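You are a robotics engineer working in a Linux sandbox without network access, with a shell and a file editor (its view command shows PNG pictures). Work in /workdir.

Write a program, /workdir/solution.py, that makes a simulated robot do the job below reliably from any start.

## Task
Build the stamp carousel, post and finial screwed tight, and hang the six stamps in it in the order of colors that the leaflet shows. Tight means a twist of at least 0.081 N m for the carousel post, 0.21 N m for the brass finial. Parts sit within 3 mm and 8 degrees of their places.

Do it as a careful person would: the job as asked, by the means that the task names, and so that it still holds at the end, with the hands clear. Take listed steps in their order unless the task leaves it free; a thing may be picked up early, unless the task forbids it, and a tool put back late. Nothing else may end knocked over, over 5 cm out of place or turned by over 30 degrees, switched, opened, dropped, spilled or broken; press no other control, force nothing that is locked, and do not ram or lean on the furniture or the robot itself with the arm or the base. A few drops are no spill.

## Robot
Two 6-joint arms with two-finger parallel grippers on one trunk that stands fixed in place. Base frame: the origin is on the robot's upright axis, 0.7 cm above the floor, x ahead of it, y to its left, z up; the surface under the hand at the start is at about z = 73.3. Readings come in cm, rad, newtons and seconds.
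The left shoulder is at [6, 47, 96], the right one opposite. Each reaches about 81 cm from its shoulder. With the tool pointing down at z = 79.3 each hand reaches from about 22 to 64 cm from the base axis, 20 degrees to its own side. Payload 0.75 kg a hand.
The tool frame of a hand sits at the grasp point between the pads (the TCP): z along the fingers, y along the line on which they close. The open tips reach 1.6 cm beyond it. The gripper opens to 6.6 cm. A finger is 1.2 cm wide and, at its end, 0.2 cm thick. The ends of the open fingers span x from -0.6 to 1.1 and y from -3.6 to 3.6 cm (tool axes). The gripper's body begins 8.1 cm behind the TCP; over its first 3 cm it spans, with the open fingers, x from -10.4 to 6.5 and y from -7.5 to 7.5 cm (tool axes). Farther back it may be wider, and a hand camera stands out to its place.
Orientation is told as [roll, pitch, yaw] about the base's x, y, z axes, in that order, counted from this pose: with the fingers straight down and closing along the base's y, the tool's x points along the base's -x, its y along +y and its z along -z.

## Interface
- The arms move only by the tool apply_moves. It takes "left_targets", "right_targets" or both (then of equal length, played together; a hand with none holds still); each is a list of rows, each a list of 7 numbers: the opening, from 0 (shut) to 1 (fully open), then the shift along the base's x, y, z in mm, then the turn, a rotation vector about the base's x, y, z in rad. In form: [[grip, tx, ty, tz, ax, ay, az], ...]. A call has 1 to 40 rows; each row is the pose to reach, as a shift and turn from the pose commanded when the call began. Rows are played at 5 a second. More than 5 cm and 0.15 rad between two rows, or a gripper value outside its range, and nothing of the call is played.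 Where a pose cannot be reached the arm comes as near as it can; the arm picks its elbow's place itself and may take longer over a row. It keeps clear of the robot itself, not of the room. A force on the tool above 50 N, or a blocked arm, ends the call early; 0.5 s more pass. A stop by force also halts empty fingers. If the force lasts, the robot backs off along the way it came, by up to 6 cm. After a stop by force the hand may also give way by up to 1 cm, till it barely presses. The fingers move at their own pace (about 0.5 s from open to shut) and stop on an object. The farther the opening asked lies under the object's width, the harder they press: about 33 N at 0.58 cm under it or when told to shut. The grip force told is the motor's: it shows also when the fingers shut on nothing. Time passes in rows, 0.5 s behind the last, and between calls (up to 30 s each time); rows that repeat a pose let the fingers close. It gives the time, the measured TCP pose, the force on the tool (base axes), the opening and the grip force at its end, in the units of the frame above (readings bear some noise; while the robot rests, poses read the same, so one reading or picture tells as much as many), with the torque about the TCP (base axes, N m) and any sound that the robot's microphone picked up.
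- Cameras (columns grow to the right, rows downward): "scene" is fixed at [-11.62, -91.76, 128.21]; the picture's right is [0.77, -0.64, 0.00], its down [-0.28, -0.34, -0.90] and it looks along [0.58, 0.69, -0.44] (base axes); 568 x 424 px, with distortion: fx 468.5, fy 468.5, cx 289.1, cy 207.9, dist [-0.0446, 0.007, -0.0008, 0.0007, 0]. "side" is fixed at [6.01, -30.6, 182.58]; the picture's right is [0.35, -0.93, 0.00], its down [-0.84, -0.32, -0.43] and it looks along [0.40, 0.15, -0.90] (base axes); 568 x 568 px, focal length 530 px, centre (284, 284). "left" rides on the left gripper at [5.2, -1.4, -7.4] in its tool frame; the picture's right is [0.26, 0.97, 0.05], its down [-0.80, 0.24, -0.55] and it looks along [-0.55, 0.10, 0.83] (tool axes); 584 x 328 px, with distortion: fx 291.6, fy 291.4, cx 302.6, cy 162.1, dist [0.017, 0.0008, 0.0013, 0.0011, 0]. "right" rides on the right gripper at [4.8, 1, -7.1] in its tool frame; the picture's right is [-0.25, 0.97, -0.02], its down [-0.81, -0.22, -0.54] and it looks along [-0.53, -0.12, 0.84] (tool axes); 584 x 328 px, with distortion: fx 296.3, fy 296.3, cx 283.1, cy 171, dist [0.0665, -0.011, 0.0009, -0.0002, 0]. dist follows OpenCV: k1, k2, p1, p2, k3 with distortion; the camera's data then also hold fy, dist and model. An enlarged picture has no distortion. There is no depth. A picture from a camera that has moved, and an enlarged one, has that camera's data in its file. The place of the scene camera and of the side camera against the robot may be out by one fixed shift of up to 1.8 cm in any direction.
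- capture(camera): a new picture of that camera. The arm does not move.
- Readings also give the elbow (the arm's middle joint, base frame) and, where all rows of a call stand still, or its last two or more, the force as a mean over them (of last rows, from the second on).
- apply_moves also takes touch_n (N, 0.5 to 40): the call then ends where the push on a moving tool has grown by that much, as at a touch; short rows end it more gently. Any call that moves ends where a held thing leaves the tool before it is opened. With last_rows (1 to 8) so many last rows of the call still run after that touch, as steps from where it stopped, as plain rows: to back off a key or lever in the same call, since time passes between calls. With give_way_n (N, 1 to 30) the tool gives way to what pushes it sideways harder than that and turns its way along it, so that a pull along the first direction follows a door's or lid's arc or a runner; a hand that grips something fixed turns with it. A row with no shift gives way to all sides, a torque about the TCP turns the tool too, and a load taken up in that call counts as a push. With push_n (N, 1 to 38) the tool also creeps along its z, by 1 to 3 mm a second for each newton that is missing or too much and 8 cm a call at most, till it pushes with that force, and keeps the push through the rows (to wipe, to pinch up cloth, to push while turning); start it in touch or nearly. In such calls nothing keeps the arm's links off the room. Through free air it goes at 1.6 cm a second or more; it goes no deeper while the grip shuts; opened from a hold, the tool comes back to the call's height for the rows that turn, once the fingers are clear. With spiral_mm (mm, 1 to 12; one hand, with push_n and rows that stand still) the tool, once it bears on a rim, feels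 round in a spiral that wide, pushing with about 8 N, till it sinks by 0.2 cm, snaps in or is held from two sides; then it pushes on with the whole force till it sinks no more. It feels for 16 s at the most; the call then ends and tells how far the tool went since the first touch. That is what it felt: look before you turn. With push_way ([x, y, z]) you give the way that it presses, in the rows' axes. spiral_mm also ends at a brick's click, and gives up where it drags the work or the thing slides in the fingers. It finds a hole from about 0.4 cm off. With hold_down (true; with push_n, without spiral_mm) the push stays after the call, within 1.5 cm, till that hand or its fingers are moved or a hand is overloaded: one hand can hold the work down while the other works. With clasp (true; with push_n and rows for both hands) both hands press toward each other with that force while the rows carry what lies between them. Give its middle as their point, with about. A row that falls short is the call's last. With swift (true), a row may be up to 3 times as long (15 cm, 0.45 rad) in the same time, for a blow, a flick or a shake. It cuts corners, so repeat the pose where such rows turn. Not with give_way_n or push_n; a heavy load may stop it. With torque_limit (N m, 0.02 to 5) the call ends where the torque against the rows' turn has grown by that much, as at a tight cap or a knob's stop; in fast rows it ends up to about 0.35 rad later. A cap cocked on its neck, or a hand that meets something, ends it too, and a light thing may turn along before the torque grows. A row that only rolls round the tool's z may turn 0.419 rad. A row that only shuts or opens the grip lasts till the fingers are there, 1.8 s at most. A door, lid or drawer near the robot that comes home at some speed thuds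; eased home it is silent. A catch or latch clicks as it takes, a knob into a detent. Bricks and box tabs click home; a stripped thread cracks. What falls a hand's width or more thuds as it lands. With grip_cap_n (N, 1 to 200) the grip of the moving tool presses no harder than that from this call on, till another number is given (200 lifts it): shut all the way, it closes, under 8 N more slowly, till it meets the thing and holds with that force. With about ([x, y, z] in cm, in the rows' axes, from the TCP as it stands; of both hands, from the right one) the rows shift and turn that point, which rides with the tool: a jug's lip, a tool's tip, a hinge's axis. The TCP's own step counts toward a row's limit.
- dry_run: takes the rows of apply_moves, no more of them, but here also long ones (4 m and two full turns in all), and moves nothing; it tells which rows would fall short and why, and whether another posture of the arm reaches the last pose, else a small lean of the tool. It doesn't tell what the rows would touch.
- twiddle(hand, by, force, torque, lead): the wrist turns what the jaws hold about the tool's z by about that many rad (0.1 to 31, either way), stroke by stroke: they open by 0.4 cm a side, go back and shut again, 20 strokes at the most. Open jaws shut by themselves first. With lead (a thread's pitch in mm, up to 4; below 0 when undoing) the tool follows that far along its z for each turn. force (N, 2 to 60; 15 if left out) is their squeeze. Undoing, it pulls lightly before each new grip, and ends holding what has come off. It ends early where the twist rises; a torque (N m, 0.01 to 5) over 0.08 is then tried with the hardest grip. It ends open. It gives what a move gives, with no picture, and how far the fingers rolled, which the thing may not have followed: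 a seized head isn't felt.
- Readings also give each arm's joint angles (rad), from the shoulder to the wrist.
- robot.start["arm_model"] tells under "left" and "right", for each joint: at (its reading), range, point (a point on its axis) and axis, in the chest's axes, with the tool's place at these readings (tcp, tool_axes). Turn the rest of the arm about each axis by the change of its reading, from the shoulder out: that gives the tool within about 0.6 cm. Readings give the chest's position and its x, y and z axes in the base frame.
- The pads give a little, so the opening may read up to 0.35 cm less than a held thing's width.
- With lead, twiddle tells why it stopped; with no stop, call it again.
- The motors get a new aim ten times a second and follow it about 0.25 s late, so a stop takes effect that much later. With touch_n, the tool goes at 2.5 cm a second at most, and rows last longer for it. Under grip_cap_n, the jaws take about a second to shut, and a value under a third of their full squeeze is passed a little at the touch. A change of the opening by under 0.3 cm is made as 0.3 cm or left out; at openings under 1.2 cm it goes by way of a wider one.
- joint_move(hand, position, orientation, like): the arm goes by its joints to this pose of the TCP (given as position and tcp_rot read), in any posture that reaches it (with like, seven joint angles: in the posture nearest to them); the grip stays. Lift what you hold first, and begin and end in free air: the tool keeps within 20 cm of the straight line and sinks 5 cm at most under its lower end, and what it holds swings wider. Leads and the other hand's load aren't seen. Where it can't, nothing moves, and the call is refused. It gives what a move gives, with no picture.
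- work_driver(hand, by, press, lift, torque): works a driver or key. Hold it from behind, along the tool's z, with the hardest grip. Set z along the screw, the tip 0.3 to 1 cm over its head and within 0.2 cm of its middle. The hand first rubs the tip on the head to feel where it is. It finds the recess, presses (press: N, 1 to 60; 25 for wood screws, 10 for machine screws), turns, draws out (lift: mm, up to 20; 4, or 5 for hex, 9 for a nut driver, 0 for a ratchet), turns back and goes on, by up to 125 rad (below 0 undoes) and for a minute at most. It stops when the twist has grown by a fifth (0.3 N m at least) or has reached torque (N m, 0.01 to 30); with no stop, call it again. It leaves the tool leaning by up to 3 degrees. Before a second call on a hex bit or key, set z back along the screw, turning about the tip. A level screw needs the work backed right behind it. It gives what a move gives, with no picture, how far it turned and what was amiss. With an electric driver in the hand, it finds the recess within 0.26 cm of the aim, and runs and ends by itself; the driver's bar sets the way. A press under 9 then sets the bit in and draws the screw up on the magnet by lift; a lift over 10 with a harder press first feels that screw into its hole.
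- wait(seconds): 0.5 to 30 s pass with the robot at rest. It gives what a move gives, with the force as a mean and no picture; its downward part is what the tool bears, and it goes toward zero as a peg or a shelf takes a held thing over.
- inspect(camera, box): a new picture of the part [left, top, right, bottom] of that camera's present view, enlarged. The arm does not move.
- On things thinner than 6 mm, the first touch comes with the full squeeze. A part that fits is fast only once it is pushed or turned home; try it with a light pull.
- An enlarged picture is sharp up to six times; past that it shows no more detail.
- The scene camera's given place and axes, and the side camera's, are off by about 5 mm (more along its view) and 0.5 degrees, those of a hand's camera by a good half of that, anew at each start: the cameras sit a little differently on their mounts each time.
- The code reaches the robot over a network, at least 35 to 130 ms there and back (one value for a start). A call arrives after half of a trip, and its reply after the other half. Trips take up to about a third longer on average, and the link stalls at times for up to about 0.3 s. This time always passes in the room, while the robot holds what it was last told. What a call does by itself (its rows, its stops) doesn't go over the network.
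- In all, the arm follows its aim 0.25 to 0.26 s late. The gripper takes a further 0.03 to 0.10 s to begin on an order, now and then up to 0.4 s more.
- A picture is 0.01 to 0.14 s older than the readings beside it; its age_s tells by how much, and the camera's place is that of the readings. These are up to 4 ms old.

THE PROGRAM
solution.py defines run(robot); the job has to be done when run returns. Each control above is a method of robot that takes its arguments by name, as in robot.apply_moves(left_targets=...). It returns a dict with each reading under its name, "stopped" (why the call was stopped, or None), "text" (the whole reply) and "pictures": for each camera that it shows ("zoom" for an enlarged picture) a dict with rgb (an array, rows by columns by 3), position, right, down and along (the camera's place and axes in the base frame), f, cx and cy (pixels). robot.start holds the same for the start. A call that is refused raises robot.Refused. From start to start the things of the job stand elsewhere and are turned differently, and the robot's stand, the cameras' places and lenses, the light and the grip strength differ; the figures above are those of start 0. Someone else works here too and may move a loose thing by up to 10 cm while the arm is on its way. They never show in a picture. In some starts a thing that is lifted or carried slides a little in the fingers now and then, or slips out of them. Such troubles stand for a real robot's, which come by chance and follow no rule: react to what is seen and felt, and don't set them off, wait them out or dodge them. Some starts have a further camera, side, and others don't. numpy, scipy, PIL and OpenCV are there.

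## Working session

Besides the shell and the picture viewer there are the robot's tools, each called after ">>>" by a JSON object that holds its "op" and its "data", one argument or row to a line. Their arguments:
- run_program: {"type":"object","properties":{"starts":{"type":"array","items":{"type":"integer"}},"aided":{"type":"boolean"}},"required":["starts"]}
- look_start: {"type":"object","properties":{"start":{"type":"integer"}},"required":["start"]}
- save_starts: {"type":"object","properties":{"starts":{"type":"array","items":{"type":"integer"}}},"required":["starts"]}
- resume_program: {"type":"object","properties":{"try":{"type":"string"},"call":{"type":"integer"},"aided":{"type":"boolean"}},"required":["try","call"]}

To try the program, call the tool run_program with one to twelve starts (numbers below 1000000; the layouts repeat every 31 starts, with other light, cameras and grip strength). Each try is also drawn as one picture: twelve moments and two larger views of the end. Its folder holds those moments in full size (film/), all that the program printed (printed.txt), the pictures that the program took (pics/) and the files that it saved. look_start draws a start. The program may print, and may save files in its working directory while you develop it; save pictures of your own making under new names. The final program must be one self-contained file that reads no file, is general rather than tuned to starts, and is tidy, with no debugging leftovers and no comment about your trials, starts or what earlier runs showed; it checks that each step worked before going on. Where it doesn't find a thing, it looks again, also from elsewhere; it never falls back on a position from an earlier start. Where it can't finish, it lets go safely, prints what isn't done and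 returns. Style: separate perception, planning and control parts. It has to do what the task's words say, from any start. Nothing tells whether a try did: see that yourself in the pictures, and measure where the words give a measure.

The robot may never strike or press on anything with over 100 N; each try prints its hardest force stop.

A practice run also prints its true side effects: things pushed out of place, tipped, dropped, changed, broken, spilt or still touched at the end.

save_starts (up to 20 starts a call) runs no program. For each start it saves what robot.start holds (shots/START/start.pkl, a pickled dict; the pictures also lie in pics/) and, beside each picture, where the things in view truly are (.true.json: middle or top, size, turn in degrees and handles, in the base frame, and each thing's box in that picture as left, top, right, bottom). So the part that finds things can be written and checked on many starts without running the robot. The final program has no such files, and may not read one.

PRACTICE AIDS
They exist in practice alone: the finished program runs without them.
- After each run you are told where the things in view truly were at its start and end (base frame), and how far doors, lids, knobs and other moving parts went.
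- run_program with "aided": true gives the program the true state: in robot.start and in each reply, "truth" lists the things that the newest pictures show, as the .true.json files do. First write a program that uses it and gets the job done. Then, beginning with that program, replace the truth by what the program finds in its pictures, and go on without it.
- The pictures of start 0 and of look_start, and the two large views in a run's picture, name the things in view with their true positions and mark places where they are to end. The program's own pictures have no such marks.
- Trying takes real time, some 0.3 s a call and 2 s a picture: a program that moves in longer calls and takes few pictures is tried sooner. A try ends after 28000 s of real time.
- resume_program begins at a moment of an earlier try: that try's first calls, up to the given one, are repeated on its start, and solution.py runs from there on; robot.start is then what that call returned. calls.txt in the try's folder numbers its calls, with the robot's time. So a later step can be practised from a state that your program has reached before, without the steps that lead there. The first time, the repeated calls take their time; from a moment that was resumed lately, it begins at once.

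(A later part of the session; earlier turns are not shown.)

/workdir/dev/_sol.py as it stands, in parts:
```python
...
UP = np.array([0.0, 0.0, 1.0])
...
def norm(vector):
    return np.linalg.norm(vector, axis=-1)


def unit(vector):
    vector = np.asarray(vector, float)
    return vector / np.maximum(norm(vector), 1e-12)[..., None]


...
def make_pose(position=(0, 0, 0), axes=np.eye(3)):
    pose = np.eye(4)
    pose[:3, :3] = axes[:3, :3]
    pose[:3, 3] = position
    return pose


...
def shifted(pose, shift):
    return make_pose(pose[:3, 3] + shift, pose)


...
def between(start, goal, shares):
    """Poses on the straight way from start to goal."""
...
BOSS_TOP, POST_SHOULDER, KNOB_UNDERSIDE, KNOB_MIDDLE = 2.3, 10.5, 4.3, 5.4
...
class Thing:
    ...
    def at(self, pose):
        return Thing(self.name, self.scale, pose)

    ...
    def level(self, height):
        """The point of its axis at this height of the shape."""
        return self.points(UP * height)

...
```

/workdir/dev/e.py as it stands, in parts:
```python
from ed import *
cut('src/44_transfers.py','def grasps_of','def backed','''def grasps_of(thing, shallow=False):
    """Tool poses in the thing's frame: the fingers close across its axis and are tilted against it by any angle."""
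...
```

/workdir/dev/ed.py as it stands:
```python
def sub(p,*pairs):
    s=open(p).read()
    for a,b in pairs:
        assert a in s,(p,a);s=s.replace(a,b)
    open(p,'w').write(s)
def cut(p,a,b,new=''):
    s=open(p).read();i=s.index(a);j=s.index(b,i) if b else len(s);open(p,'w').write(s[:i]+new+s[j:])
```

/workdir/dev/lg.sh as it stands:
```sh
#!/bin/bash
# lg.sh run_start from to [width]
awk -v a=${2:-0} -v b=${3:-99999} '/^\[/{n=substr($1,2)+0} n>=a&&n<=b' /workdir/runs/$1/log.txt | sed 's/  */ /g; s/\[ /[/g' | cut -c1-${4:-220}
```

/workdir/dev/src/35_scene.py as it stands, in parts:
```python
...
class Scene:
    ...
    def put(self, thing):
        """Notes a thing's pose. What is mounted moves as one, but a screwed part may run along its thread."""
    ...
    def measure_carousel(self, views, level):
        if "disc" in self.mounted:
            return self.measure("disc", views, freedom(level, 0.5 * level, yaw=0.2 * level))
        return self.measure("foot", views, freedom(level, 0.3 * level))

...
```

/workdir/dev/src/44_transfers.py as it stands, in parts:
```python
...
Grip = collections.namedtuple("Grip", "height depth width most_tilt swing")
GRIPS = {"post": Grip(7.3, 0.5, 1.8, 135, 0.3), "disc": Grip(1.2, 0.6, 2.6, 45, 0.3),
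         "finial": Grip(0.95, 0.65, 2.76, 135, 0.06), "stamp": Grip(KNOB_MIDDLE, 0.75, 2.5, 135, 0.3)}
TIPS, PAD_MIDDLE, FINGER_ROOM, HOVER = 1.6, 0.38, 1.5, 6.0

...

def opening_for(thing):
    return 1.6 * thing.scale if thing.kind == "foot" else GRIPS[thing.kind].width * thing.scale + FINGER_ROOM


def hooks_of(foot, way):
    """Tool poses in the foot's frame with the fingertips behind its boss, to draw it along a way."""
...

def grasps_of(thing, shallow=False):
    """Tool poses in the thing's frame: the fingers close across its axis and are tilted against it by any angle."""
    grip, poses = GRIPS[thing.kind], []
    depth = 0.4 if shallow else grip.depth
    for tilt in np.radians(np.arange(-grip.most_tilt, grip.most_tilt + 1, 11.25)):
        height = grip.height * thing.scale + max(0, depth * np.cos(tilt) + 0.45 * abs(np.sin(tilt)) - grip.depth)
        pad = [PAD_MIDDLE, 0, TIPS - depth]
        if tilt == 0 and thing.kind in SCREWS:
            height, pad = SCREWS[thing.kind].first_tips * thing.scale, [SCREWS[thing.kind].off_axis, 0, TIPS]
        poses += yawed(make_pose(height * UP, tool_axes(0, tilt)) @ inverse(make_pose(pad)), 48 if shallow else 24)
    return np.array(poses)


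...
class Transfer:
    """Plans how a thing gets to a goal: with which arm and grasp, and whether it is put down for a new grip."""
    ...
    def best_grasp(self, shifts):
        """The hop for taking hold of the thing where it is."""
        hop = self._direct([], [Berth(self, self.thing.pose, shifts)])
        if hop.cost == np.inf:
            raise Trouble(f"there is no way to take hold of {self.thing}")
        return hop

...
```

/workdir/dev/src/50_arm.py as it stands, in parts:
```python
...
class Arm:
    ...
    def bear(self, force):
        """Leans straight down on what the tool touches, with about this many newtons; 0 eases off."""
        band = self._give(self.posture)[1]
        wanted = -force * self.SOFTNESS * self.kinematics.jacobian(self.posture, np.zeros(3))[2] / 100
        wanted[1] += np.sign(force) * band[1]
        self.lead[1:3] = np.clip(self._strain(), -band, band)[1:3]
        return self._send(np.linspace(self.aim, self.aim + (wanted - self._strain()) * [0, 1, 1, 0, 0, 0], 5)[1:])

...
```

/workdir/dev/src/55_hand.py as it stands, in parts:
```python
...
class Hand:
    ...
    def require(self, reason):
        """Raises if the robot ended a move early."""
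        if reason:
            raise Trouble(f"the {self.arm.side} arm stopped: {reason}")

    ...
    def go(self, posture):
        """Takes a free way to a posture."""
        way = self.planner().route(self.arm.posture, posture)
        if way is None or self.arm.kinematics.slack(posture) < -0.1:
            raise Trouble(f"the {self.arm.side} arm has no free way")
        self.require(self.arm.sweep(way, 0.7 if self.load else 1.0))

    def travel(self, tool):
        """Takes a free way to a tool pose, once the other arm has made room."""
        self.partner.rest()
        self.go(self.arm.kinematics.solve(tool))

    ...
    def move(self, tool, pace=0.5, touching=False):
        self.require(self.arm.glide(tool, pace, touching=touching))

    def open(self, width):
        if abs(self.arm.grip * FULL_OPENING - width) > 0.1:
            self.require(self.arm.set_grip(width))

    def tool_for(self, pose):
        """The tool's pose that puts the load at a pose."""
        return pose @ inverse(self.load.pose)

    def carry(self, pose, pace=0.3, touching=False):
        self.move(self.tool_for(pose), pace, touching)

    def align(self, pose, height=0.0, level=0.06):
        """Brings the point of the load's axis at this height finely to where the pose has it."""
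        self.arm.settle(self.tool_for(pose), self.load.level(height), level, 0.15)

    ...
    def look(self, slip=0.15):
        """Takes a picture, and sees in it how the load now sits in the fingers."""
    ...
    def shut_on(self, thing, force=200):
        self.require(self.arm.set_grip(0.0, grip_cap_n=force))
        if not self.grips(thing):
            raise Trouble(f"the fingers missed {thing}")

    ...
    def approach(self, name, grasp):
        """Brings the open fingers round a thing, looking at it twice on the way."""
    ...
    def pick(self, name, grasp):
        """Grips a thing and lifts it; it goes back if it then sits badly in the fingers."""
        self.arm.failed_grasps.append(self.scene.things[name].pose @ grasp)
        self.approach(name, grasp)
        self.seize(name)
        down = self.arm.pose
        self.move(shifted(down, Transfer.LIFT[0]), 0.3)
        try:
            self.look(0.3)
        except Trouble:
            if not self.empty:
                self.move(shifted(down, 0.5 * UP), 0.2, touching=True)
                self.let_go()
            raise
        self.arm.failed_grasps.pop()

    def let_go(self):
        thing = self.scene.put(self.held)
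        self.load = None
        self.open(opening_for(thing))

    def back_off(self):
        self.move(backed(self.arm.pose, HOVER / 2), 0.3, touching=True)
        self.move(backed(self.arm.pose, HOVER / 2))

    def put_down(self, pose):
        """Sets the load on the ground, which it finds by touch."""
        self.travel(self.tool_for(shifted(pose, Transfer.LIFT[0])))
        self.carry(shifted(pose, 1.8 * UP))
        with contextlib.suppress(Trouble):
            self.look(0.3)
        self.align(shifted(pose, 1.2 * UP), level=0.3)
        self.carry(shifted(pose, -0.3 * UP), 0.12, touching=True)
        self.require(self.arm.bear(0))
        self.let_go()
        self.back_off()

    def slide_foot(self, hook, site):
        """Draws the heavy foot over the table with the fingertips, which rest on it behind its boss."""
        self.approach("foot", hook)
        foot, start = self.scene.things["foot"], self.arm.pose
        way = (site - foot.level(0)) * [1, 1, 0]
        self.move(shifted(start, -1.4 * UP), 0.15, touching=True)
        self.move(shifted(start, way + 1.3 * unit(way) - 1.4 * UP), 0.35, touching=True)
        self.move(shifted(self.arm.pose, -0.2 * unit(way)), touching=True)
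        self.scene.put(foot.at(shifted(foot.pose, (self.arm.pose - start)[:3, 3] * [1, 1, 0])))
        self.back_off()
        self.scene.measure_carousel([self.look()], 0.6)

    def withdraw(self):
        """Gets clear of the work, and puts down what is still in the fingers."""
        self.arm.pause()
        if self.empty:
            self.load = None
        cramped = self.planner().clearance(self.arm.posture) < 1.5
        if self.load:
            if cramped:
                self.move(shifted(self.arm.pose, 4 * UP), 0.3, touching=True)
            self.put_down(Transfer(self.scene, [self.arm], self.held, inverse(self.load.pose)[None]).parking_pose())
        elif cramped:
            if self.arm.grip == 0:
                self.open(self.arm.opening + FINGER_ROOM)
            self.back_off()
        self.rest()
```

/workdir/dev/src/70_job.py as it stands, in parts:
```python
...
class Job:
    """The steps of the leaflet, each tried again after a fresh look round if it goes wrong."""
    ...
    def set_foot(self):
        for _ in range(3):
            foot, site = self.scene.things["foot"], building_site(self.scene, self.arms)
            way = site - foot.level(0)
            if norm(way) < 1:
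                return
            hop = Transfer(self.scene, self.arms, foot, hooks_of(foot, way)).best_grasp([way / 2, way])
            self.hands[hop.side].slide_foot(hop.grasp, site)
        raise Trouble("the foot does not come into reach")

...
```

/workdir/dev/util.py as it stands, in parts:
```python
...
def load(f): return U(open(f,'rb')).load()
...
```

```bash
cd /workdir/dev && for s in 0 2 3 4; do echo == $s; ./lg.sh 027_start$s 113 130 200 | grep "move\|go"; done; python3 - <<'EOF'
import pickle
st,C=pickle.load(open('/workdir/runs/027_start6/calls.pkl','rb'))
for n,name,k,r in C:
    if n in(120,121,187,249): print(n,{a:b for a,b in r.items() if a.startswith('right') and 'elbow' not in a}, len(k['right_targets']),[round(x,1) for x in k['right_targets'][8 if n>120 else -1][:4]])
EOF
grep -l "foot" /workdir/runs/0[12]*/printed.txt | head -20; grep -h "foot" /workdir/runs/0[12]*/printed.txt | sort | uniq -c | sort -rn | head
```

```text
== 0
[114] go right [0.84 0.62 1.46 -0.17 0.92 0.83] [1.5 -2.4 2.2]
[117] move err [-0.5 -0.1 1.2] right p[42.83 -10.5 79.77] lean[11.48 1.26] F[-10.6 -10. 3.1] M[-0.21 0.25 -0.08] w1.64 g0
[118] move err [-0.5 -0.6 1.5] right p[43.42 -10.49 76.85] lean[11.43 1.3 ] F[-8.8 -8.5 4.9] M[-0.2 0.25 -0.06] w1.64 g0
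[122] move err [0.9 1.5 10.1] right p[43.62 -10.27 76.35] lean[11.32 1.16] F[-5.6 -3.4 15. ] M[-0.46 0.38 -0.07] w1.71 g2
[123] move err [11.2 1.8 11.1] right p[32.55 -8.4 76.45] lean[12.4 2.16] F[12.8 9.8 2.1] M[-0.43 0.14 -0.1 ] w1.67 g1
[124] move err [0.6 1.5 1.7] right p[32.81 -8.27 76.61] lean[12.49 2.39] F[-2.2 -1.2 -8.2] M[0.19 -0.18 0.05] w1.64 g0
[125] move err [-0. -0.3 -1. ] right p[32.15 -8.43 79.44] lean[12.66 2.34] F[7.6 10.7 -7. ] M[0.24 -0.18 0.08] w1.64 g0
[126] move err [-0.1 0. -0.1] right p[31.48 -8.55 82.35] lean[12.79 2.41] F[9.3 11.9 -6.3] M[0.24 -0.14 0.08] w1.64 g0
[130] go right [0.11 -0. 2.14 -0. 1. 0.11] [-0.6 1.1 1.8]
== 2
[115] go right [0.81 0.74 1.2 -0.17 1.08 0.98] [-0.2 -0.1 0.2]
[118] move err [0.2 -0.1 1.3] right p[46.82 -9.46 80.62] lean[11.35 -1.13] F[-11.2 -12. 3.7] M[-0.27 0.28 -0.06] w1.56 g0
[119] move err [0.5 -0.4 0.9] right p[47.42 -9.56 77.63] lean[11.24 -1.37] F[-15.3 -15.9 4.1] M[-0.22 0.28 -0.11] w1.56 g0
[122] move err [2.5 1.7 9. ] right p[47.69 -9.37 77.12] lean[11.99 -0.78] F[-10.8 -10.5 11. ] M[-0.36 0.4 -0.1 ] w1.60 g1
[123] move err [18.7 -5.4 10.5] right p[40.55 -6.96 77.27] lean[13.13 -1.05] F[18.3 11.7 -2.3] M[-0.19 0.2 0.09] w1.54 g2
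[124] move err [0.9 -0.5 2. ] right p[40.83 -7.07 77.47] lean[13.3 -0.96] F[-2.5 -3.2 -4.8] M[-0.14 0.13 -0.07] w1.48 g0
[125] move err [-0.5 0.6 -1.9] right p[40.08 -6.96 80.2 ] lean[13.21 -0.83] F[13.4 16.6 -8.3] M[0.27 -0.22 0.11] w1.48 g0
[126] move err [-1. 0.4 -2.1] right p[39.29 -6.88 82.91] lean[13.15 -0.97] F[11.2 15.1 -6.8] M[0.25 -0.2 0.07] w1.48 g0
[130] go right [0.3 0.01 2.11 -0. 1.02 0.04] [0.6 0.6 1. ]
== 3
[113] go right [0.73 0.64 1.38 -0.19 1.03 1.1 ] [0.5 -0.6 0.1]
[116] move err [-1.2 0.6 -0.2] right p[47.15 -14.88 81.11] lean[10.73 -3.22] F[-4.3 -3.8 4.3] M[-0.25 0.34 -0.08] w1.62 g0
[117] move err [0.2 0.7 0.8] right p[47.86 -15.02 78.26] lean[10.86 -3.05] F[-9.7 -6.2 4.4] M[-0.23 0.34 -0.11] w1.62 g0
[125] move err [1.4 1.6 9.7] right p[47.9 -14.98 77.62] lean[10.8 -2.98] F[-3.5 -3.3 13.3] M[-0.46 0.51 -0.1 ] w1.70 g3
[126] move err [9.2 -1.2 9.7] right p[35.97 -7.87 77.63] lean[11.45 -2.81] F[11.7 8.4 -2.9] M[0.36 -0.08 0.11] w1.62 g0
[127] move err [0.5 0.9 2.8] right p[36.2 -7.88 77.91] lean[11.69 -2.59] F[3.2 7.4 -7.2] M[0.01 0.07 -0.11] w1.62 g0
[128] move err [0. -1.3 -0.4] right p[35.58 -7.87 80.8 ] lean[11.5 -2.67] F[1.6 1.1 -7.7] M[0.34 -0.22 0.12] w1.62 g0
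[129] move err [0.6 0.9 0.2] right p[35.04 -7.64 83.75] lean[11.49 -2.48] F[1.4 -0.5 -7.9] M[0.3 -0.28 0.08] w1.62 g0
== 4
[114] go right [0.79 0.74 1.18 -0.16 1.09 0.89] [-1.1 0.4 -0.9]
[117] move err [-0.2 -0.4 0.6] right p[47.73 -9.76 81.04] lean[11.26 -0.47] F[-15.6 -14.8 3.1] M[-0.2 0.25 -0.09] w1.62 g0
[118] move err [-1.3 -0.1 1.1] right p[48.21 -9.74 78.14] lean[11.26 -0.33] F[-13.4 -13.7 3.1] M[-0.16 0.31 -0.04] w1.62 g0
[129] move err [2.5 2. 8.7] right p[48.67 -9.36 77.62] lean[11.81 -0.02] F[-14.7 -12.6 11.7] M[-0.34 0.39 -0.1 ] w1.65 g1
[130] move err [21.2 -6.4 10.6] right p[34.85 -5.56 77.81] lean[13.13 -0.25] F[19.1 8.7 0.1] M[-0.21 -0.07 0.16] w1.71 g2
120 {'right_position': [43.56, -24.14, 77.39], 'right_tcp_rot': [0.002, -0.019, 1.929], 'right_ft_force': [-5.0, -4.0, 22.9], 'right_moment': [-0.25, 0.72, 0.11], 'right_gripper_width': 1.69, 'right_finger_force': 4.6, 'right_joint angles': [0.538, 0.595, 0.0, 1.712, 0.024, 0.834, -1.407], "right joints allow a turn about the tool's z of": [4.363, -1.571]} 6 [0.2, -0.5, -0.9, -13.7]
121 {'right_position': [43.22, -23.38, 77.46], 'right_tcp_rot': [-0.005, 0.019, 1.865], 'right_ft_force': [8.9, 4.8, 1.6], 'right_moment': [-0.3, 0.3, 0.02], 'right_gripper_width': 1.62, 'right_finger_force': 2.5, 'right_joint angles': [0.574, 0.595, 0.0, 1.709, -0.028, 0.838, -1.272], "right joints allow a turn about the tool's z of": [4.363, -1.745]} 19 [0.2, -44.8, 72.2, 2.7]
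187 {'right_position': [43.44, -23.33, 77.48], 'right_tcp_rot': [-0.003, 0.021, 1.861], 'right_ft_force': [8.5, 5.0, 3.4], 'right_moment': [-0.32, 0.41, 0.06], 'right_gripper_width': 1.58, 'right_finger_force': 2.1, 'right_joint angles': [0.574, 0.602, 0.0, 1.693, -0.03, 0.85, -1.267], "right joints allow a turn about the tool's z of": [4.189, -1.745]} 19 [0.2, -44.2, 70.6, 2.7]
249 {'right_position': [43.2, -23.18, 77.47], 'right_tcp_rot': [0.0, 0.024, 1.861], 'right_ft_force': [7.7, 5.1, 4.1], 'right_moment': [-0.3, 0.32, 0.03], 'right_gripper_width': 1.55, 'right_finger_force': 1.7, 'right_joint angles': [0.579, 0.602, 0.0, 1.695, -0.033, 0.852, -1.26], "right joints allow a turn about the tool's z of": [4.189, -1.745]} 19 [0.2, -44.4, 70.4, 2.7]
/workdir/runs/025_start0/printed.txt
/workdir/runs/025_start11/printed.txt
/workdir/runs/025_start2/printed.txt
/workdir/runs/025_start5/printed.txt
/workdir/runs/027_start1/printed.txt
      8 Trouble: there is no way to take hold of the foot.
      8 Trouble: the foot is not where it was seen.
      4 Trouble: not found: the foot.
```

View /workdir/runs/027_start6/film.png

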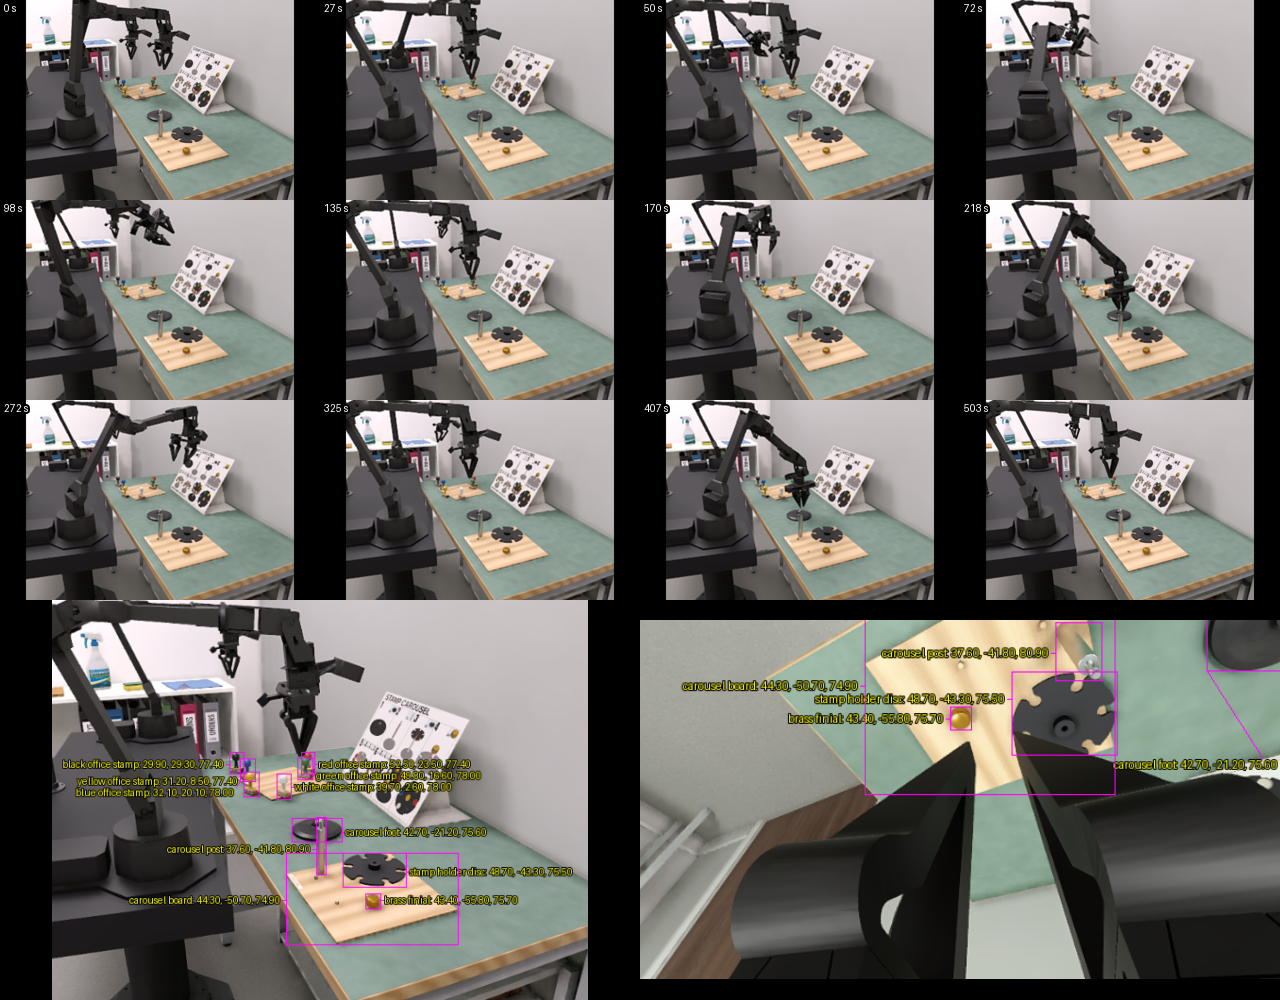

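```bash
cd /workdir/runs && grep -l "HOP foot\|shut.*foot" */log.txt; grep -h "foot" 0[01]*/printed.txt 02[0-4]*/printed.txt | cut -c1-150 | sort | uniq -c | sort -rn | head -8; ls -d 0* | sed 's/_start.*//' | uniq -c | tr '\n' ' '; grep -h "TROUBLE" 0[12]*/log.txt | sed 's/^\[[0-9]*\] //' | cut -c1-100 | sort | uniq -c | sort -rn | head -20; ls ../dev
```

```text
021_start4/log.txt
024_start0/log.txt
024_start11/log.txt
024_start2/log.txt
024_start5/log.txt
      3 010       2 011       1 012       1 013       1 014       1 015       1 016       1 017       1 018      12 019      12 020       1 021       1 022       1 023       4 024       4 025       1 026       6 027       9 TROUBLE 5 tries went wrong
      8 TROUBLE there is no way to take hold of the foot
      8 TROUBLE the foot is not where it was seen
      7 TROUBLE the right arm has no free way
      7 TROUBLE the disc is not where it was seen
      5 TROUBLE the left arm has no free way
      5 TROUBLE held
      4 TROUBLE not found: the yellow stamp
      4 TROUBLE not found: the foot
      3 TROUBLE the right arm stopped: stopped in row 9 (right hand): the force on the tool passed its limit
      1 TROUBLE the yellow stamp is not in the fingers
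      1 TROUBLE the right arm stopped: stopped in row 8 (right hand): the held thing left the tool; the comm
      1 TROUBLE the right arm stopped: stopped in row 7 (right hand): the held thing left the tool; the comm
      1 TROUBLE the right arm stopped: stopped in row 3 (right hand): the held thing left the tool; the comm
      1 TROUBLE the right arm stopped: stopped in row 13 (right hand): the held thing left the tool; the com
      1 TROUBLE the right arm stopped: stopped in row 10 (right hand): the force on the tool passed its limi
      1 TROUBLE the post is not where it was seen
      1 TROUBLE the post is not in the fingers
      1 TROUBLE the left arm stopped: left hand out of reach, approached as far as the arm can
      1 TROUBLE the finial sits askew in the fingers
_sol.py
base0.py
build.sh
cr.py
e.py
e1.py
ed.py
fb.py
fitk.py
fitk2.py
fric.py
h2.py
h_dry.py
h_log.py
leafpose.py
lg.sh
mont.py
resume.txt
s2.py
sm.sh
src
stiff.py
stiff2.py
summ.py
t1.py
t10.py
t11.py
t12.py
t13.py
t2.py
t3.py
t4.py
t5.py
t6.py
t7.py
t8.py
t9.py
t_cal.py
tmpl.py
util.py
vw.py
x0.py
x1.py
x2.py
x3.py
x4.py
x5.py
x6.py
x7.py
x_common.py
x_geo.py
x_settle.py
xm.sh
```

```bash
cd /workdir/dev && for r in 021_start4 024_start0 024_start2 024_start5 024_start11; do echo == $r; grep -A14 -m1 "HOP foot" ../runs/$r/log.txt | sed 's/  */ /g; s/\[ /[/g' | cut -c1-150 | grep -v " go \|settle" | tail -n +1 | awk 'NR==1||NR>4'; done
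```

```text
== 021_start4
[112] HOP foot right tilt 11 cost 0.7 [31.6 -4.2 74.47] True
[120] fit q0.67 s1.0 foot p[46.06 -9.68 74.42] lean[0. 0.] yaw0 s0.994 d [0.2 0. -0.2] vsT [0 -3 -1] Tyaw 108 tilt 0
[123] shut -0.22 right p[46.13 -9.6 77.87] lean[8.07 7.6 ] F[-9. -8.4 3.5] M[-0.08 0.07 -0.01] w2.46 g33
[124] move err [12.8 -7.5 -1.1] right p[32.95 -4.86 77.76] lean[9.08 7.01] F[14.3 8.5 -7. ] M[-0.16 0.01 0.02] w2.43 g33
[125] move err [-4.9 2.4 0.3] right p[32.46 -4.62 77.79] lean[8.81 7.28] F[-4.3 0.6 2.9] M[-0.26 0.23 0. ] w2.34 g33
[127] move err [1.1 1.1 -0.1] right p[32.24 -4.89 80.74] lean[9.24 6.94] F[9.5 15.1 -6.6] M[0.23 -0.2 0.1 ] w4.23 g0
[128] move err [0.8 -0. -1. ] right p[31.83 -5.25 83.57] lean[9.1 6.68] F[3.3 5.8 -7.9] M[0.28 -0.1 -0.03] w4.23 g0
[130] fit q0.75 s0.5 foot p[33.07 -4.05 74.52] lean[-0. 0.] yaw-1 s0.994 d [6.6 6.6 0.5] vsT [0 -2 0] Tyaw 107 tilt 0
[131] STEP screw the post tight cpu 17
[131] HOP post right tilt 0 cost 0.5 [33.07 -4.05 77.6 ] True
== 024_start0
[112] HOP foot right tilt 0 cost 0.7 [30.4 -9. 73.31] True
[120] fit q0.73 s1.2 foot p[41.18 -10.65 73.29] lean[0. 0.] yaw0 s0.995 d [0.1 0.3 -0.4] vsT [-3 -1 0] Tyaw -56 tilt 0
[124] shut -0.30 right p[41.52 -10.32 76.69] lean[-0.01 -0.17] F[-7. -7.3 3.5] M[0.23 -0.09 0.14] w2.39 g33
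[125] move err [4.6 -2.6 -0.8] right p[31.19 -8.93 76.61] lean[0.46 -0.2 ] F[11.1 11.2 -3.2] M[-0.19 -0.24 0.1 ] w2.42 g33
[126] move err [-0.8 0.3 -0.1] right p[31.11 -8.9 76.6 ] lean[0.51 -0.16] F[-0.2 3.2 -2. ] M[0.27 -0.13 -0.07] w2.39 g33
[128] move err [0.1 0.3 -0.2] right p[31.12 -8.9 79.58] lean[0.44 -0.16] F[2.3 2.6 -8. ] M[0.23 -0.26 0.03] w4.19 g0
[129] move err [-0. 0.8 -0.8] right p[31.09 -8.82 82.5 ] lean[0.38 -0.15] F[1.7 -0.7 -8.9] M[0.23 -0.24 -0.01] w4.19 g0
[131] fit q0.74 s0.6 foot p[30.86 -9.08 73.35] lean[0. 0.] yaw0 s0.995 d [0.6 1.5 0.4] vsT [-3 -2 1] Tyaw -60 tilt 0
[132] STEP screw the post tight cpu 18
[132] HOP post right tilt 0 cost 0.4 [30.86 -9.08 76.43] True
== 024_start2
[113] HOP foot right tilt 11 cost 0.8 [37.6 -3. 74.07] True
[121] fit q0.70 s0.9 foot p[45.31 -9.4 74.03] lean[0. 0.] yaw1 s0.956 d [0.1 -0.1 -0.5] vsT [1 -4 3] Tyaw -59 tilt 0
[122] shut -0.28 right p[45.35 -9.24 77.48] lean[8.04 8.04] F[-15.7 -15.5 4.7] M[0.23 -0.22 0.01] w2.30 g31
[123] move err [7. -6.1 -1.4] right p[38.4 -3.5 77.34] lean[8.6 7.33] F[-6.7 -18.4 3.6] M[0. -0.13 0.01] w2.36 g31
[124] move err [0.1 -0.1 -0. ] right p[38.4 -3.51 77.34] lean[8.6 7.34] F[-10.9 -14.9 3.2] M[0.4 -0.04 0.09] w2.34 g31
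[126] move err [0.6 0. -0.8] right p[38.02 -3.9 80.21] lean[8.54 7.22] F[12.3 17.5 -7.7] M[0.25 -0.24 0.07] w4.12 g0
[127] move err [-0.1 -0.2 -0.5] right p[37.56 -4.3 83.1 ] lean[8.59 7.24] F[10.5 15.5 -6.2] M[0.27 -0.24 0.03] w4.12 g0
[129] fit q0.78 s0.5 foot p[38.43 -3.66 74.06] lean[0. 0.] yaw-0 s0.956 d [1.1 -0.3 -0.1] vsT [2 -4 3] Tyaw -60 tilt 0
[130] STEP screw the post tight cpu 19
[130] HOP post right tilt 0 cost 0.6 [38.43 -3.66 77.02] True
== 024_start5
[111] HOP foot right tilt 0 cost 0.7 [35.2 -12.6 75. ] True
[119] fit q0.76 s1.4 foot p[46.59 -15.33 74.95] lean[0. 0.] yaw0 s1.031 d [0. -0.1 -0.4] vsT [-4 2 1] Tyaw 84 tilt 0
[120] shut -0.24 right p[46.82 -15.07 78.38] lean[-0.02 0.09] F[-2.2 -1.5 6.1] M[-0.25 0.13 -0.01] w2.54 g33
[121] reply apply_moves {} {'stopped': 'stopped in row 7 (right hand): the held thing left the tool; the commanded pose is now the measured one'}
[121] TROUBLE the right arm stopped: stopped in row 7 (right hand): the held thing left the tool; the commanded pose is now the measured one
== 024_start11
[114] HOP foot right tilt 11 cost 1.0 [38.8 -6.6 74.02] True
[122] fit q0.78 s1.1 foot p[51.7 -10.82 73.9 ] lean[0. 0.] yaw-0 s0.932 d [0.4 -0. -0.5] vsT [-7 -1 0] Tyaw 10 tilt 0
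[124] shut -0.30 right p[51.78 -10.69 77.2 ] lean[8.2 7.36] F[2.7 2.8 4.5] M[-0.1 0.4 0.1] w2.22 g31
[125] reply apply_moves {} {'stopped': 'stopped in row 13 (right hand): the held thing left the tool; the commanded pose is now the measured one'}
[125] TROUBLE the right arm stopped: stopped in row 13 (right hand): the held thing left the tool; the commanded pose is now the measured one
```

```bash
cd /workdir/dev && cat > e1.py <<'EOF'
from ed import *
p='src/44_transfers.py'
cut(p,"def opening_for","def grasps_of",'''def opening_for(thing):
    return GRIPS[thing.kind].width * thing.scale + FINGER_ROOM


''')
cut(p,'GRIPS = {','TIPS, PAD_MIDDLE','''GRIPS = {"foot": Grip(2.8, 0.42, 0.8, 22.5, 0.0), "post": Grip(7.3, 0.5, 1.8, 135, 0.3),
         "disc": Grip(1.2, 0.6, 2.6, 45, 0.3), "finial": Grip(0.95, 0.65, 2.76, 135, 0.06),
         "stamp": Grip(KNOB_MIDDLE, 0.75, 2.5, 135, 0.3)}
''')
p='src/55_hand.py'
cut(p,"    def slide_foot","    def withdraw",'''    def slide_foot(self, grasp, site):
        """Takes the heavy foot by its stud and draws it over the table, bearing a part of its weight."""
        self.approach("foot", grasp)
        foot, start = self.scene.things["foot"], self.arm.pose
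        way = (site - foot.level(0)) * [1, 1, 0]
        self.shut_on(foot)
        self.move(shifted(start, 0.6 * UP), 0.15, touching=True)
        with contextlib.suppress(Trouble):
            self.move(shifted(start, way + 0.4 * unit(way) + 0.6 * UP), 0.3, touching=True)
        self.move(make_pose(np.r_[self.arm.pose[:2, 3], start[2, 3]], start), 0.15, touching=True)
        self.open(opening_for(foot))
        self.scene.put(foot.at(shifted(foot.pose, (self.arm.pose - start)[:3, 3] * [1, 1, 0])))
        self.back_off()
        self.scene.measure_carousel([self.look()], 0.6)

''')
cut(p,"    def put_down","    def slide_foot",'''    def set_on_ground(self, tool):
        """Lowers the load step by step until the ground bears it or the tool is just past a pose, and lets go."""
        start, goal = self.arm.pose, shifted(tool, -0.4 * UP)
        for pose in between(start, goal, np.linspace(0, 1, 2 + int(norm((goal - start)[:3, 3]) / 0.7))[1:]):
            self.move(pose, 0.15, touching=True)
            if self.arm.pose[2, 3] > pose[2, 3] + 0.4:
                break
        self.require(self.arm.bear(0))
        self.let_go()

    def put_down(self, pose):
        self.travel(self.tool_for(shifted(pose, Transfer.LIFT[0])))
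        with contextlib.suppress(Trouble):
            self.look(0.3)
            self.carry(shifted(pose, 1.4 * UP))
            self.align(shifted(pose, 0.9 * UP), level=0.3)
        self.set_on_ground(self.tool_for(pose))
        self.back_off()

''')
sub(p,('''                self.move(shifted(down, 0.5 * UP), 0.2, touching=True)
                self.let_go()
''','''                self.set_on_ground(down)
'''))
p='src/70_job.py'
sub(p,('''            hop = Transfer(self.scene, self.arms, foot, hooks_of(foot, way)).best_grasp([way / 2, way])
''','''            grasps = grasps_of(foot)
            along_way = abs((foot.pose @ grasps)[:, :3, 1] @ unit(way)) > 0.5
            hop = Transfer(self.scene, self.arms, foot, grasps).best_grasp([way / 2, way])
'''))
EOF
python3 e1.py && cat > h_foot.py <<'EOF'

def _so(self,name): self.set_foot();self.steps[1:]=[]
Job.screw_on=_so
EOF
./build.sh h_log.py h2.py h_foot.py
```

```text
2314 /workdir/solution.py
```

>>> {"op": "run_program", "data": {
  "starts": [6,1,5,11],
  "aided": true
}}

```text
start 6: the program ran to its end; ended at 229 s after 131 calls; force stops 0; side effects: none; picture: runs/028_start6/film.png
truly, at the start (base frame, cm): carousel foot middle [43.0, -22.3, 75.6], turned -106.0 degrees; stamp holder disc middle [48.7, -43.3, 75.5], turned 154.0 degrees; red office stamp middle [52.5, 23.5, 77.4], turned 122.0 degrees; yellow office stamp middle [31.2, 8.5, 77.4], turned 121.0 degrees; green office stamp middle [49.8, 16.6, 78.0], turned 138.0 degrees; blue office stamp middle [32.1, 20.1, 78.0], turned -164.0 degrees; white office stamp middle [39.7, 2.6, 78.0], turned 111.0 degrees; black office stamp middle [29.9, 29.3, 77.4], turned -36.0 degrees; carousel post middle [37.6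, -41.8, 80.9], turned 67.0 degrees; brass finial middle [43.4, -55.8, 75.7], turned 109.0 degrees; stamp board middle [42.4, 14.9, 74.4], turned -71.0 degrees; carousel board middle [44.3, -50.7, 74.9], turned -83.0 degrees; carousel leaflet middle [72.1, -4.8, 87.4], turned -85.0 degrees
truly, at the end (base frame, cm): carousel foot middle [33.6, -9.2, 75.6], turned -105.0 degrees; stamp holder disc middle [48.7, -43.3, 75.5], turned 154.0 degrees; red office stamp middle [52.5, 23.5, 77.4], turned 122.0 degrees; yellow office stamp middle [31.2, 8.5, 77.4], turned 121.0 degrees; green office stamp middle [49.8, 16.6, 78.0], turned 138.0 degrees; blue office stamp middle [32.1, 20.1, 78.0], turned -164.0 degrees; white office stamp middle [39.7, 2.6, 78.0], turned 111.0 degrees; black office stamp middle [29.9, 29.3, 77.4], turned -36.0 degrees; carousel post middle [37.6, -41.8, 80.9], turned 67.0 degrees; brass finial middle [43.4, -55.8, 75.7], turned 109.0 degrees; carousel board middle [44.3, -50.7, 74.9], turned -83.0 degrees
left: []

start 1: the program ran to its end; ended at 247 s after 133 calls; force stops 0; side effects: none; picture: runs/028_start1/film.png
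truly, at the start (base frame, cm): carousel foot middle [45.9, -0.9, 75.8], turned 128.0 degrees; stamp holder disc middle [62.9, -37.3, 75.7], turned 1.0 degrees; red office stamp middle [50.8, 31.6, 78.3], turned -109.0 degrees; yellow office stamp middle [42.1, 30.3, 78.3], turned 105.0 degrees; green office stamp middle [29.2, 38.0, 77.7], turned 162.0 degrees; blue office stamp middle [45.8, 37.7, 78.3], turned -136.0 degrees; white office stamp middle [32.3, 20.9, 77.7], turned -140.0 degrees; black office stamp middle [51.4, 18.7, 77.7], turned -131.0 degrees; carousel post middle [41.4, -24.6, 81.4], turned 139.0 degrees; brass finial middle [38.1, -25.3, 75.8], turned 16.0 degrees; stamp board middle [48.1, 31.7, 74.5], turned -84.0 degrees; carousel board middle [51.5, -32.7, 75.0], turned -86.0 degrees; carousel leaflet middle [73.9, 6.6, 87.5], turned -84.0 degrees
truly, at the end (base frame, cm): carousel foot middle [37.1, -6.7, 75.8], turned 134.0 degrees; stamp holder disc middle [62.9, -37.3, 75.7], turned 1.0 degrees; red office stamp middle [50.8, 31.6, 78.3], turned -109.0 degrees; yellow office stamp middle [42.1, 30.3, 78.3], turned 105.0 degrees; green office stamp middle [29.2, 38.0, 77.7], turned 162.0 degrees; blue office stamp middle [45.8, 37.7, 78.3], turned -136.0 degrees; white office stamp middle [32.3, 20.9, 77.7], turned -140.0 degrees; black office stamp middle [51.4, 18.7, 77.7], turned -131.0 degrees; carousel post middle [41.4, -24.6, 81.4], turned 139.0 degrees; brass finial middle [38.1, -25.3, 75.8], turned 16.0 degrees; stamp board middle [48.1, 31.7, 74.5], turned -84.0 degrees; carousel board middle [51.5, -32.7, 75.0], turned -86.0 degrees
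left: []

start 5: the program ran to its end; ended at 307 s after 196 calls; force stops 0; side effects: none; picture: runs/028_start5/film.png
truly, at the start (base frame, cm): carousel foot middle [47.0, -15.5, 76.4], turned 84.0 degrees; stamp holder disc middle [55.7, -47.9, 76.2], turned 174.0 degrees; red office stamp middle [56.0, 7.5, 78.2], turned -15.0 degrees; yellow office stamp middle [32.9, 8.4, 78.8], turned -173.0 degrees; green office stamp middle [45.7, 9.6, 78.8], turned 113.0 degrees; blue office stamp middle [28.1, 22.4, 76.0], turned -83.0 degrees; white office stamp middle [44.7, 15.0, 78.8], turned -136.0 degrees; black office stamp middle [41.4, -2.6, 76.0], turned -8.0 degrees; carousel post middle [39.0, -37.0, 82.0], turned 51.0 degrees; brass finial middle [43.0, -35.1, 76.4], turned -43.0 degrees; stamp board middle [42.8, 12.7, 75.1], turned -91.0 degrees; carousel board middle [47.6, -44.5, 75.5], turned -84.0 degrees
truly, at the end (base frame, cm): carousel foot middle [36.8, -15.7, 76.4], turned 57.0 degrees; stamp holder disc middle [55.7, -47.9, 76.2], turned 174.0 degrees; red office stamp middle [56.0, 7.5, 78.2], turned -15.0 degrees; yellow office stamp middle [32.9, 8.4, 78.8], turned -173.0 degrees; green office stamp middle [45.7, 9.6, 78.8], turned 113.0 degrees; blue office stamp middle [28.1, 22.4, 76.0], turned -83.0 degrees; white office stamp middle [44.7, 15.0, 78.8], turned -136.0 degrees; black office stamp middle [41.4, -2.6, 76.0], turned -8.0 degrees; carousel post middle [39.0, -37.0, 82.0], turned 51.0 degrees; brass finial middle [43.0, -35.1, 76.4], turned -43.0 degrees; carousel board middle [47.6, -44.5, 75.5], turned -84.0 degrees
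Trouble: the foot is not where it was seen.
left: []

start 11: the program ran to its end; ended at 647 s after 398 calls; force stops 0; side effects: none; picture: runs/028_start11/film.png
truly, at the start (base frame, cm): carousel foot middle [52.4, -10.7, 75.3], turned 10.0 degrees; stamp holder disc middle [58.9, -28.1, 75.1], turned 19.0 degrees; red office stamp middle [47.2, 36.5, 77.0], turned -25.0 degrees; yellow office stamp middle [33.6, 13.9, 77.0], turned 124.0 degrees; green office stamp middle [63.3, 15.7, 77.0], turned 73.0 degrees; blue office stamp middle [42.5, 6.2, 74.9], turned 11.0 degrees; white office stamp middle [62.7, 32.5, 77.0], turned 178.0 degrees; black office stamp middle [32.9, 25.6, 77.0], turned 61.0 degrees; carousel post middle [47.4, -26.7, 80.4], turned -142.0 degrees; brass finial middle [45.1, -52.0, 74.7], turned 77.0 degrees; stamp board middle [48.3, 22.3, 74.1], turned -86.0 degrees; carousel board middle [55.3, -35.4, 74.5], turned -81.0 degrees
truly, at the end (base frame, cm): carousel foot middle [40.4, -9.2, 75.3], turned -24.0 degrees; stamp holder disc middle [58.9, -28.1, 75.1], turned 19.0 degrees; red office stamp middle [47.2, 36.5, 77.0], turned -25.0 degrees; yellow office stamp middle [33.6, 13.9, 77.0], turned 124.0 degrees; green office stamp middle [63.3, 15.7, 77.0], turned 73.0 degrees; blue office stamp middle [42.5, 6.2, 74.9], turned 11.0 degrees; white office stamp middle [62.7, 32.5, 77.0], turned 178.0 degrees; black office stamp middle [32.9, 25.6, 77.0], turned 61.0 degrees; carousel post middle [47.4, -26.7, 80.4], turned -142.0 degrees; brass finial middle [45.1, -52.0, 74.7], turned 77.0 degrees; carousel board middle [55.3, -35.4, 74.5], turned -81.0 degrees; stamp board middle [48.3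, 22.3, 74.1], turned -86.0 degrees
Trouble: the right arm stopped: stopped in row 4 (right hand): the held thing left the tool; the commanded pose is now the measured one.
Trouble: the right arm stopped: stopped in row 4 (right hand): the held thing left the tool; the commanded pose is now the measured one.
Trouble: the right arm stopped: stopped in row 4 (right hand): the held thing left the tool; the commanded pose is now the measured one.
Trouble: the right arm stopped: stopped in row 4 (right hand): the held thing left the tool; the commanded pose is now the measured one.
left: []
```

```bash
cd /workdir/dev && for s in 6 1 5 11; do echo == $s; ./lg.sh 028_start$s 118 200 150 | grep "move\|shut\|TROUBLE\|fit.*foot\|END" | head -14; done
```

```text
== 6
[119] fit q0.77 s1.1 foot p[43.14 -22.4 74.25] lean[0. 0.] yaw0 s0.965 d [-0. -0. -0.2] vsT [1 -1 1] Tyaw -106 tilt 0
[120] shut -0.09 right p[43.26 -22.15 78.14] lean[0.02 -0.16] F[-4.3 -2.5 4.8] M[0.09 0.15 0. ] w0.68 g33
[121] move err [-2.1 -1.8 -6.1] right p[43.07 -22.33 78.16] lean[-0.54 -0.46] F[9.3 7.3 -14.5] M[0.22 -0.5 0.03] w0.68 g34
[122] move err [0.1 -4.5 -5.7] right p[33.91 -8.87 78.2 ] lean[-0.28 -0.77] F[-8.2 -16.6 -3.5] M[0.31 -0.27 0.03] w0.68 g33
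[123] move err [0.2 -0.1 0.2] right p[33.93 -8.88 78.19] lean[-0.21 -0.04] F[5.6 7.7 11.1] M[-0.52 0.31 0.02] w0.68 g33
[125] move err [0.1 -0. -0.4] right p[33.96 -8.85 81.15] lean[-0.02 0.31] F[-0.5 -0.7 -8.9] M[0.26 -0.28 -0.01] w2.30 g0
[126] move err [-0.4 -0.6 1.2] right p[33.92 -8.92 84.26] lean[0.16 0.4 ] F[-1.9 -0.5 -8.6] M[0.25 -0.32 -0.01] w2.30 g0
[128] fit q0.79 s0.6 foot p[33.75 -9.2 74.3 ] lean[0. 0.] yaw0 s0.965 d [-0.7 -1.2 0.5] vsT [1 0 2] Tyaw -105 tilt 0
[131] END []
== 1
[118] move err [0.4 -0.5 1.4] left p[45.53 -0.17 78.64] lean[10.86 -19.26] F[-12.7 15.3 5.2] M[0.34 0.24 -0.07] w2.34 g0
[120] fit q0.69 s0.8 foot p[45.56 -0.23 74.24] lean[0. 0.] yaw-0 s1.029 d [0.2 -0.1 -0.1] vsT [-3 7 0] Tyaw 128 tilt 0
[122] shut -0.09 left p[45.53 -0.13 78.6 ] lean[11.13 -18.7 ] F[-6.6 9. 5.6] M[0.21 0.28 -0.1 ] w0.73 g33
[123] move err [0.5 1.1 -5.7] left p[45.51 -0.09 78.64] lean[11.04 -18.51] F[6.7 -5.2 -11.9] M[-0.37 -0.28 0.03] w0.73 g33
[124] move err [11.8 10.5 -7.3] left p[37.15 -5.75 78.48] lean[11.43 -17.65] F[-4.3 19.3 1.3] M[-0.1 -0.26 0. ] w0.75 g33
[125] move err [-2.9 -2.1 -1.6] left p[36.87 -5.96 78.45] lean[10.78 -18.66] F[8. -16. 2.1] M[0.48 0.18 0.07] w0.73 g33
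[127] move err [0.1 0.2 -1.6] left p[36.35 -4.8 80.93] lean[10.9 -18.65] F[11.9 -18.2 -6.9] M[-0.37 -0.14 0.02] w2.34 g0
[128] move err [-0.7 -0.5 -1.3] left p[35.7 -3.88 83.58] lean[11.03 -18.71] F[10.7 -18.8 -6. ] M[-0.37 -0.18 0. ] w2.34 g0
[130] fit q0.73 s0.4 foot p[36.87 -6.01 74.32] lean[0. 0.] yaw-0 s1.029 d [-1.3 -1.7 0.8] vsT [-2 7 1] Tyaw 134 tilt 0
[133] END []
== 5
[119] fit q0.79 s1.1 foot p[46.53 -15.31 74.96] lean[0. 0.] yaw0 s1.031 d [-0.1 0.1 -0.5] vsT [-5 2 2] Tyaw 84 tilt 0
[120] shut -0.08 right p[46.68 -15.27 79.24] lean[11.45 -0.01] F[-14.1 -10.4 3.3] M[0.21 -0.26 0.11] w0.74 g33
[121] move err [-0.6 -0.3 -5.8] right p[46.6 -15.36 79.27] lean[11.16 -0.23] F[7. 5.9 -13.3] M[0.39 -0.25 0.04] w0.74 g33
[122] reply apply_moves {} {'stopped': 'stopped in row 9 (right hand): the held thing left the tool; the commanded pose is now the measured one'}
[122] TROUBLE the right arm stopped: stopped in row 9 (right hand): the held thing left the tool; the commanded pose is now the measured one
[123] move err [-0.2 -0. -2. ] right p[40.3 -15.23 79.05] lean[11.12 -0.49] F[1.6 3.1 5.8] M[-0.25 0.25 -0.14] w0.00 g25
[125] move err [-0.8 -1.4 -2.4] right p[39.62 -15.35 81.71] lean[10.84 -0.95] F[6.4 5.6 -8. ] M[0.21 -0.24 0.12] w2.30 g0
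[126] move err [-0.9 0.5 -0.6] right p[38.96 -15.25 84.59] lean[10.51 -1.08] F[1.9 -0.2 -8.2] M[0.18 -0.28 0.11] w2.30 g0
[128] fit q0.05 s0.6 foot p[39.92 -15.32 75. ] lean[0. 0.] yaw0 s1.031 d [-2.4 -1.1 0.4] vsT [-43 12 2] Tyaw 70 tilt 0
[128] fit q0.07 s0.6 foot p[38.8 -13.95 74.88] lean[0. 0.] yaw0 s1.031 d [-13.6 12.6 -0.8] vsT [-54 25 1] Tyaw 70 tilt 0
[128] TROUBLE the foot is not where it was seen
[180] fit q0.80 s0.7 foot p[43.83 -16.25 75.05] lean[0. 0.] yaw1 s1.031 d [0.2 -0.5 0.4] vsT [-4 3 2] Tyaw 70 tilt 0
[181] move err [-0.7 0.4 1. ] right p[44.02 -15.93 82.22] lean[-0.22 -0.17] F[2.1 1.9 5.5] M[-0.2 0.27 -0.1 ] w2.29 g0
[182] move err [0.2 0.9 0.3] right p[44.11 -15.89 79.15] lean[-0.15 -0.24] F[2. 1.8 5.1] M[-0.15 0.31 -0.1 ] w2.29 g0
== 11
[118] fit q0.83 s0.6 foot p[51.73 -10.84 73.96] lean[0. 0.] yaw0 s0.931 d [-0.6 -1.4 -0. ] vsT [-7 -1 1] Tyaw 10 tilt 0
[119] move err [-1.2 1.1 1.4] right p[51.3 -11.04 80.97] lean[7.94 7.9 ] F[-16.3 -12.7 2.2] M[-0.2 0.3 -0.04] w2.26 g0
[120] move err [-0.5 0.6 0.2] right p[51.78 -10.68 77.9 ] lean[7.88 7.8 ] F[-16.3 -13.2 3.8] M[-0.18 0.28 0. ] w2.26 g0
[122] fit q0.80 s1.0 foot p[51.77 -10.84 73.93] lean[0. 0.] yaw-0 s0.931 d [0.4 0. -0.4] vsT [-6 -1 1] Tyaw 10 tilt 0
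[125] shut -0.08 right p[51.79 -10.79 77.83] lean[7.9 7.52] F[-3.3 -3.8 3.6] M[-0.2 0.27 -0.03] w0.66 g31
[126] reply apply_moves {} {'stopped': 'stopped in row 4 (right hand): the held thing left the tool; the commanded pose is now the measured one'}
[126] TROUBLE the right arm stopped: stopped in row 4 (right hand): the held thing left the tool; the commanded pose is now the measured one
[130] move err [0.3 1.1 1.3] right p[51.53 -10.98 81.77] lean[8.21 7.69] F[18.5 15.1 -5.9] M[0.18 -0.3 -0.04] w1.48 g0
[131] move err [-0.3 0.8 0.7] right p[51.07 -11.31 84.79] lean[8.05 7.62] F[12.9 11.7 -5.5] M[0.18 -0.27 0.01] w1.48 g0
[181] fit q0.82 s0.6 foot p[51.74 -10.86 73.96] lean[0. 0.] yaw0 s0.931 d [-0.7 -1.5 0. ] vsT [-7 -1 1] Tyaw 10 tilt 0
[182] move err [-1. 1.1 1. ] right p[51.33 -11.07 80.91] lean[7.78 8.24] F[-16.8 -13.5 2.2] M[-0.23 0.23 0.02] w2.26 g0
[183] move err [-0.5 0.3 -0.1] right p[51.79 -10.74 77.87] lean[7.74 8.12] F[-16.4 -13.4 4. ] M[-0.23 0.23 0.03] w2.26 g0
[185] fit q0.81 s1.0 foot p[51.78 -10.84 73.94] lean[0. 0.] yaw0 s0.931 d [0.4 0.2 -0.2] vsT [-6 0 1] Tyaw 10 tilt 0
[186] shut -0.08 right p[51.85 -10.73 77.86] lean[7.91 7.79] F[-20.4 -17. 3.8] M[0.18 -0.15 0.02] w0.66 g31
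```

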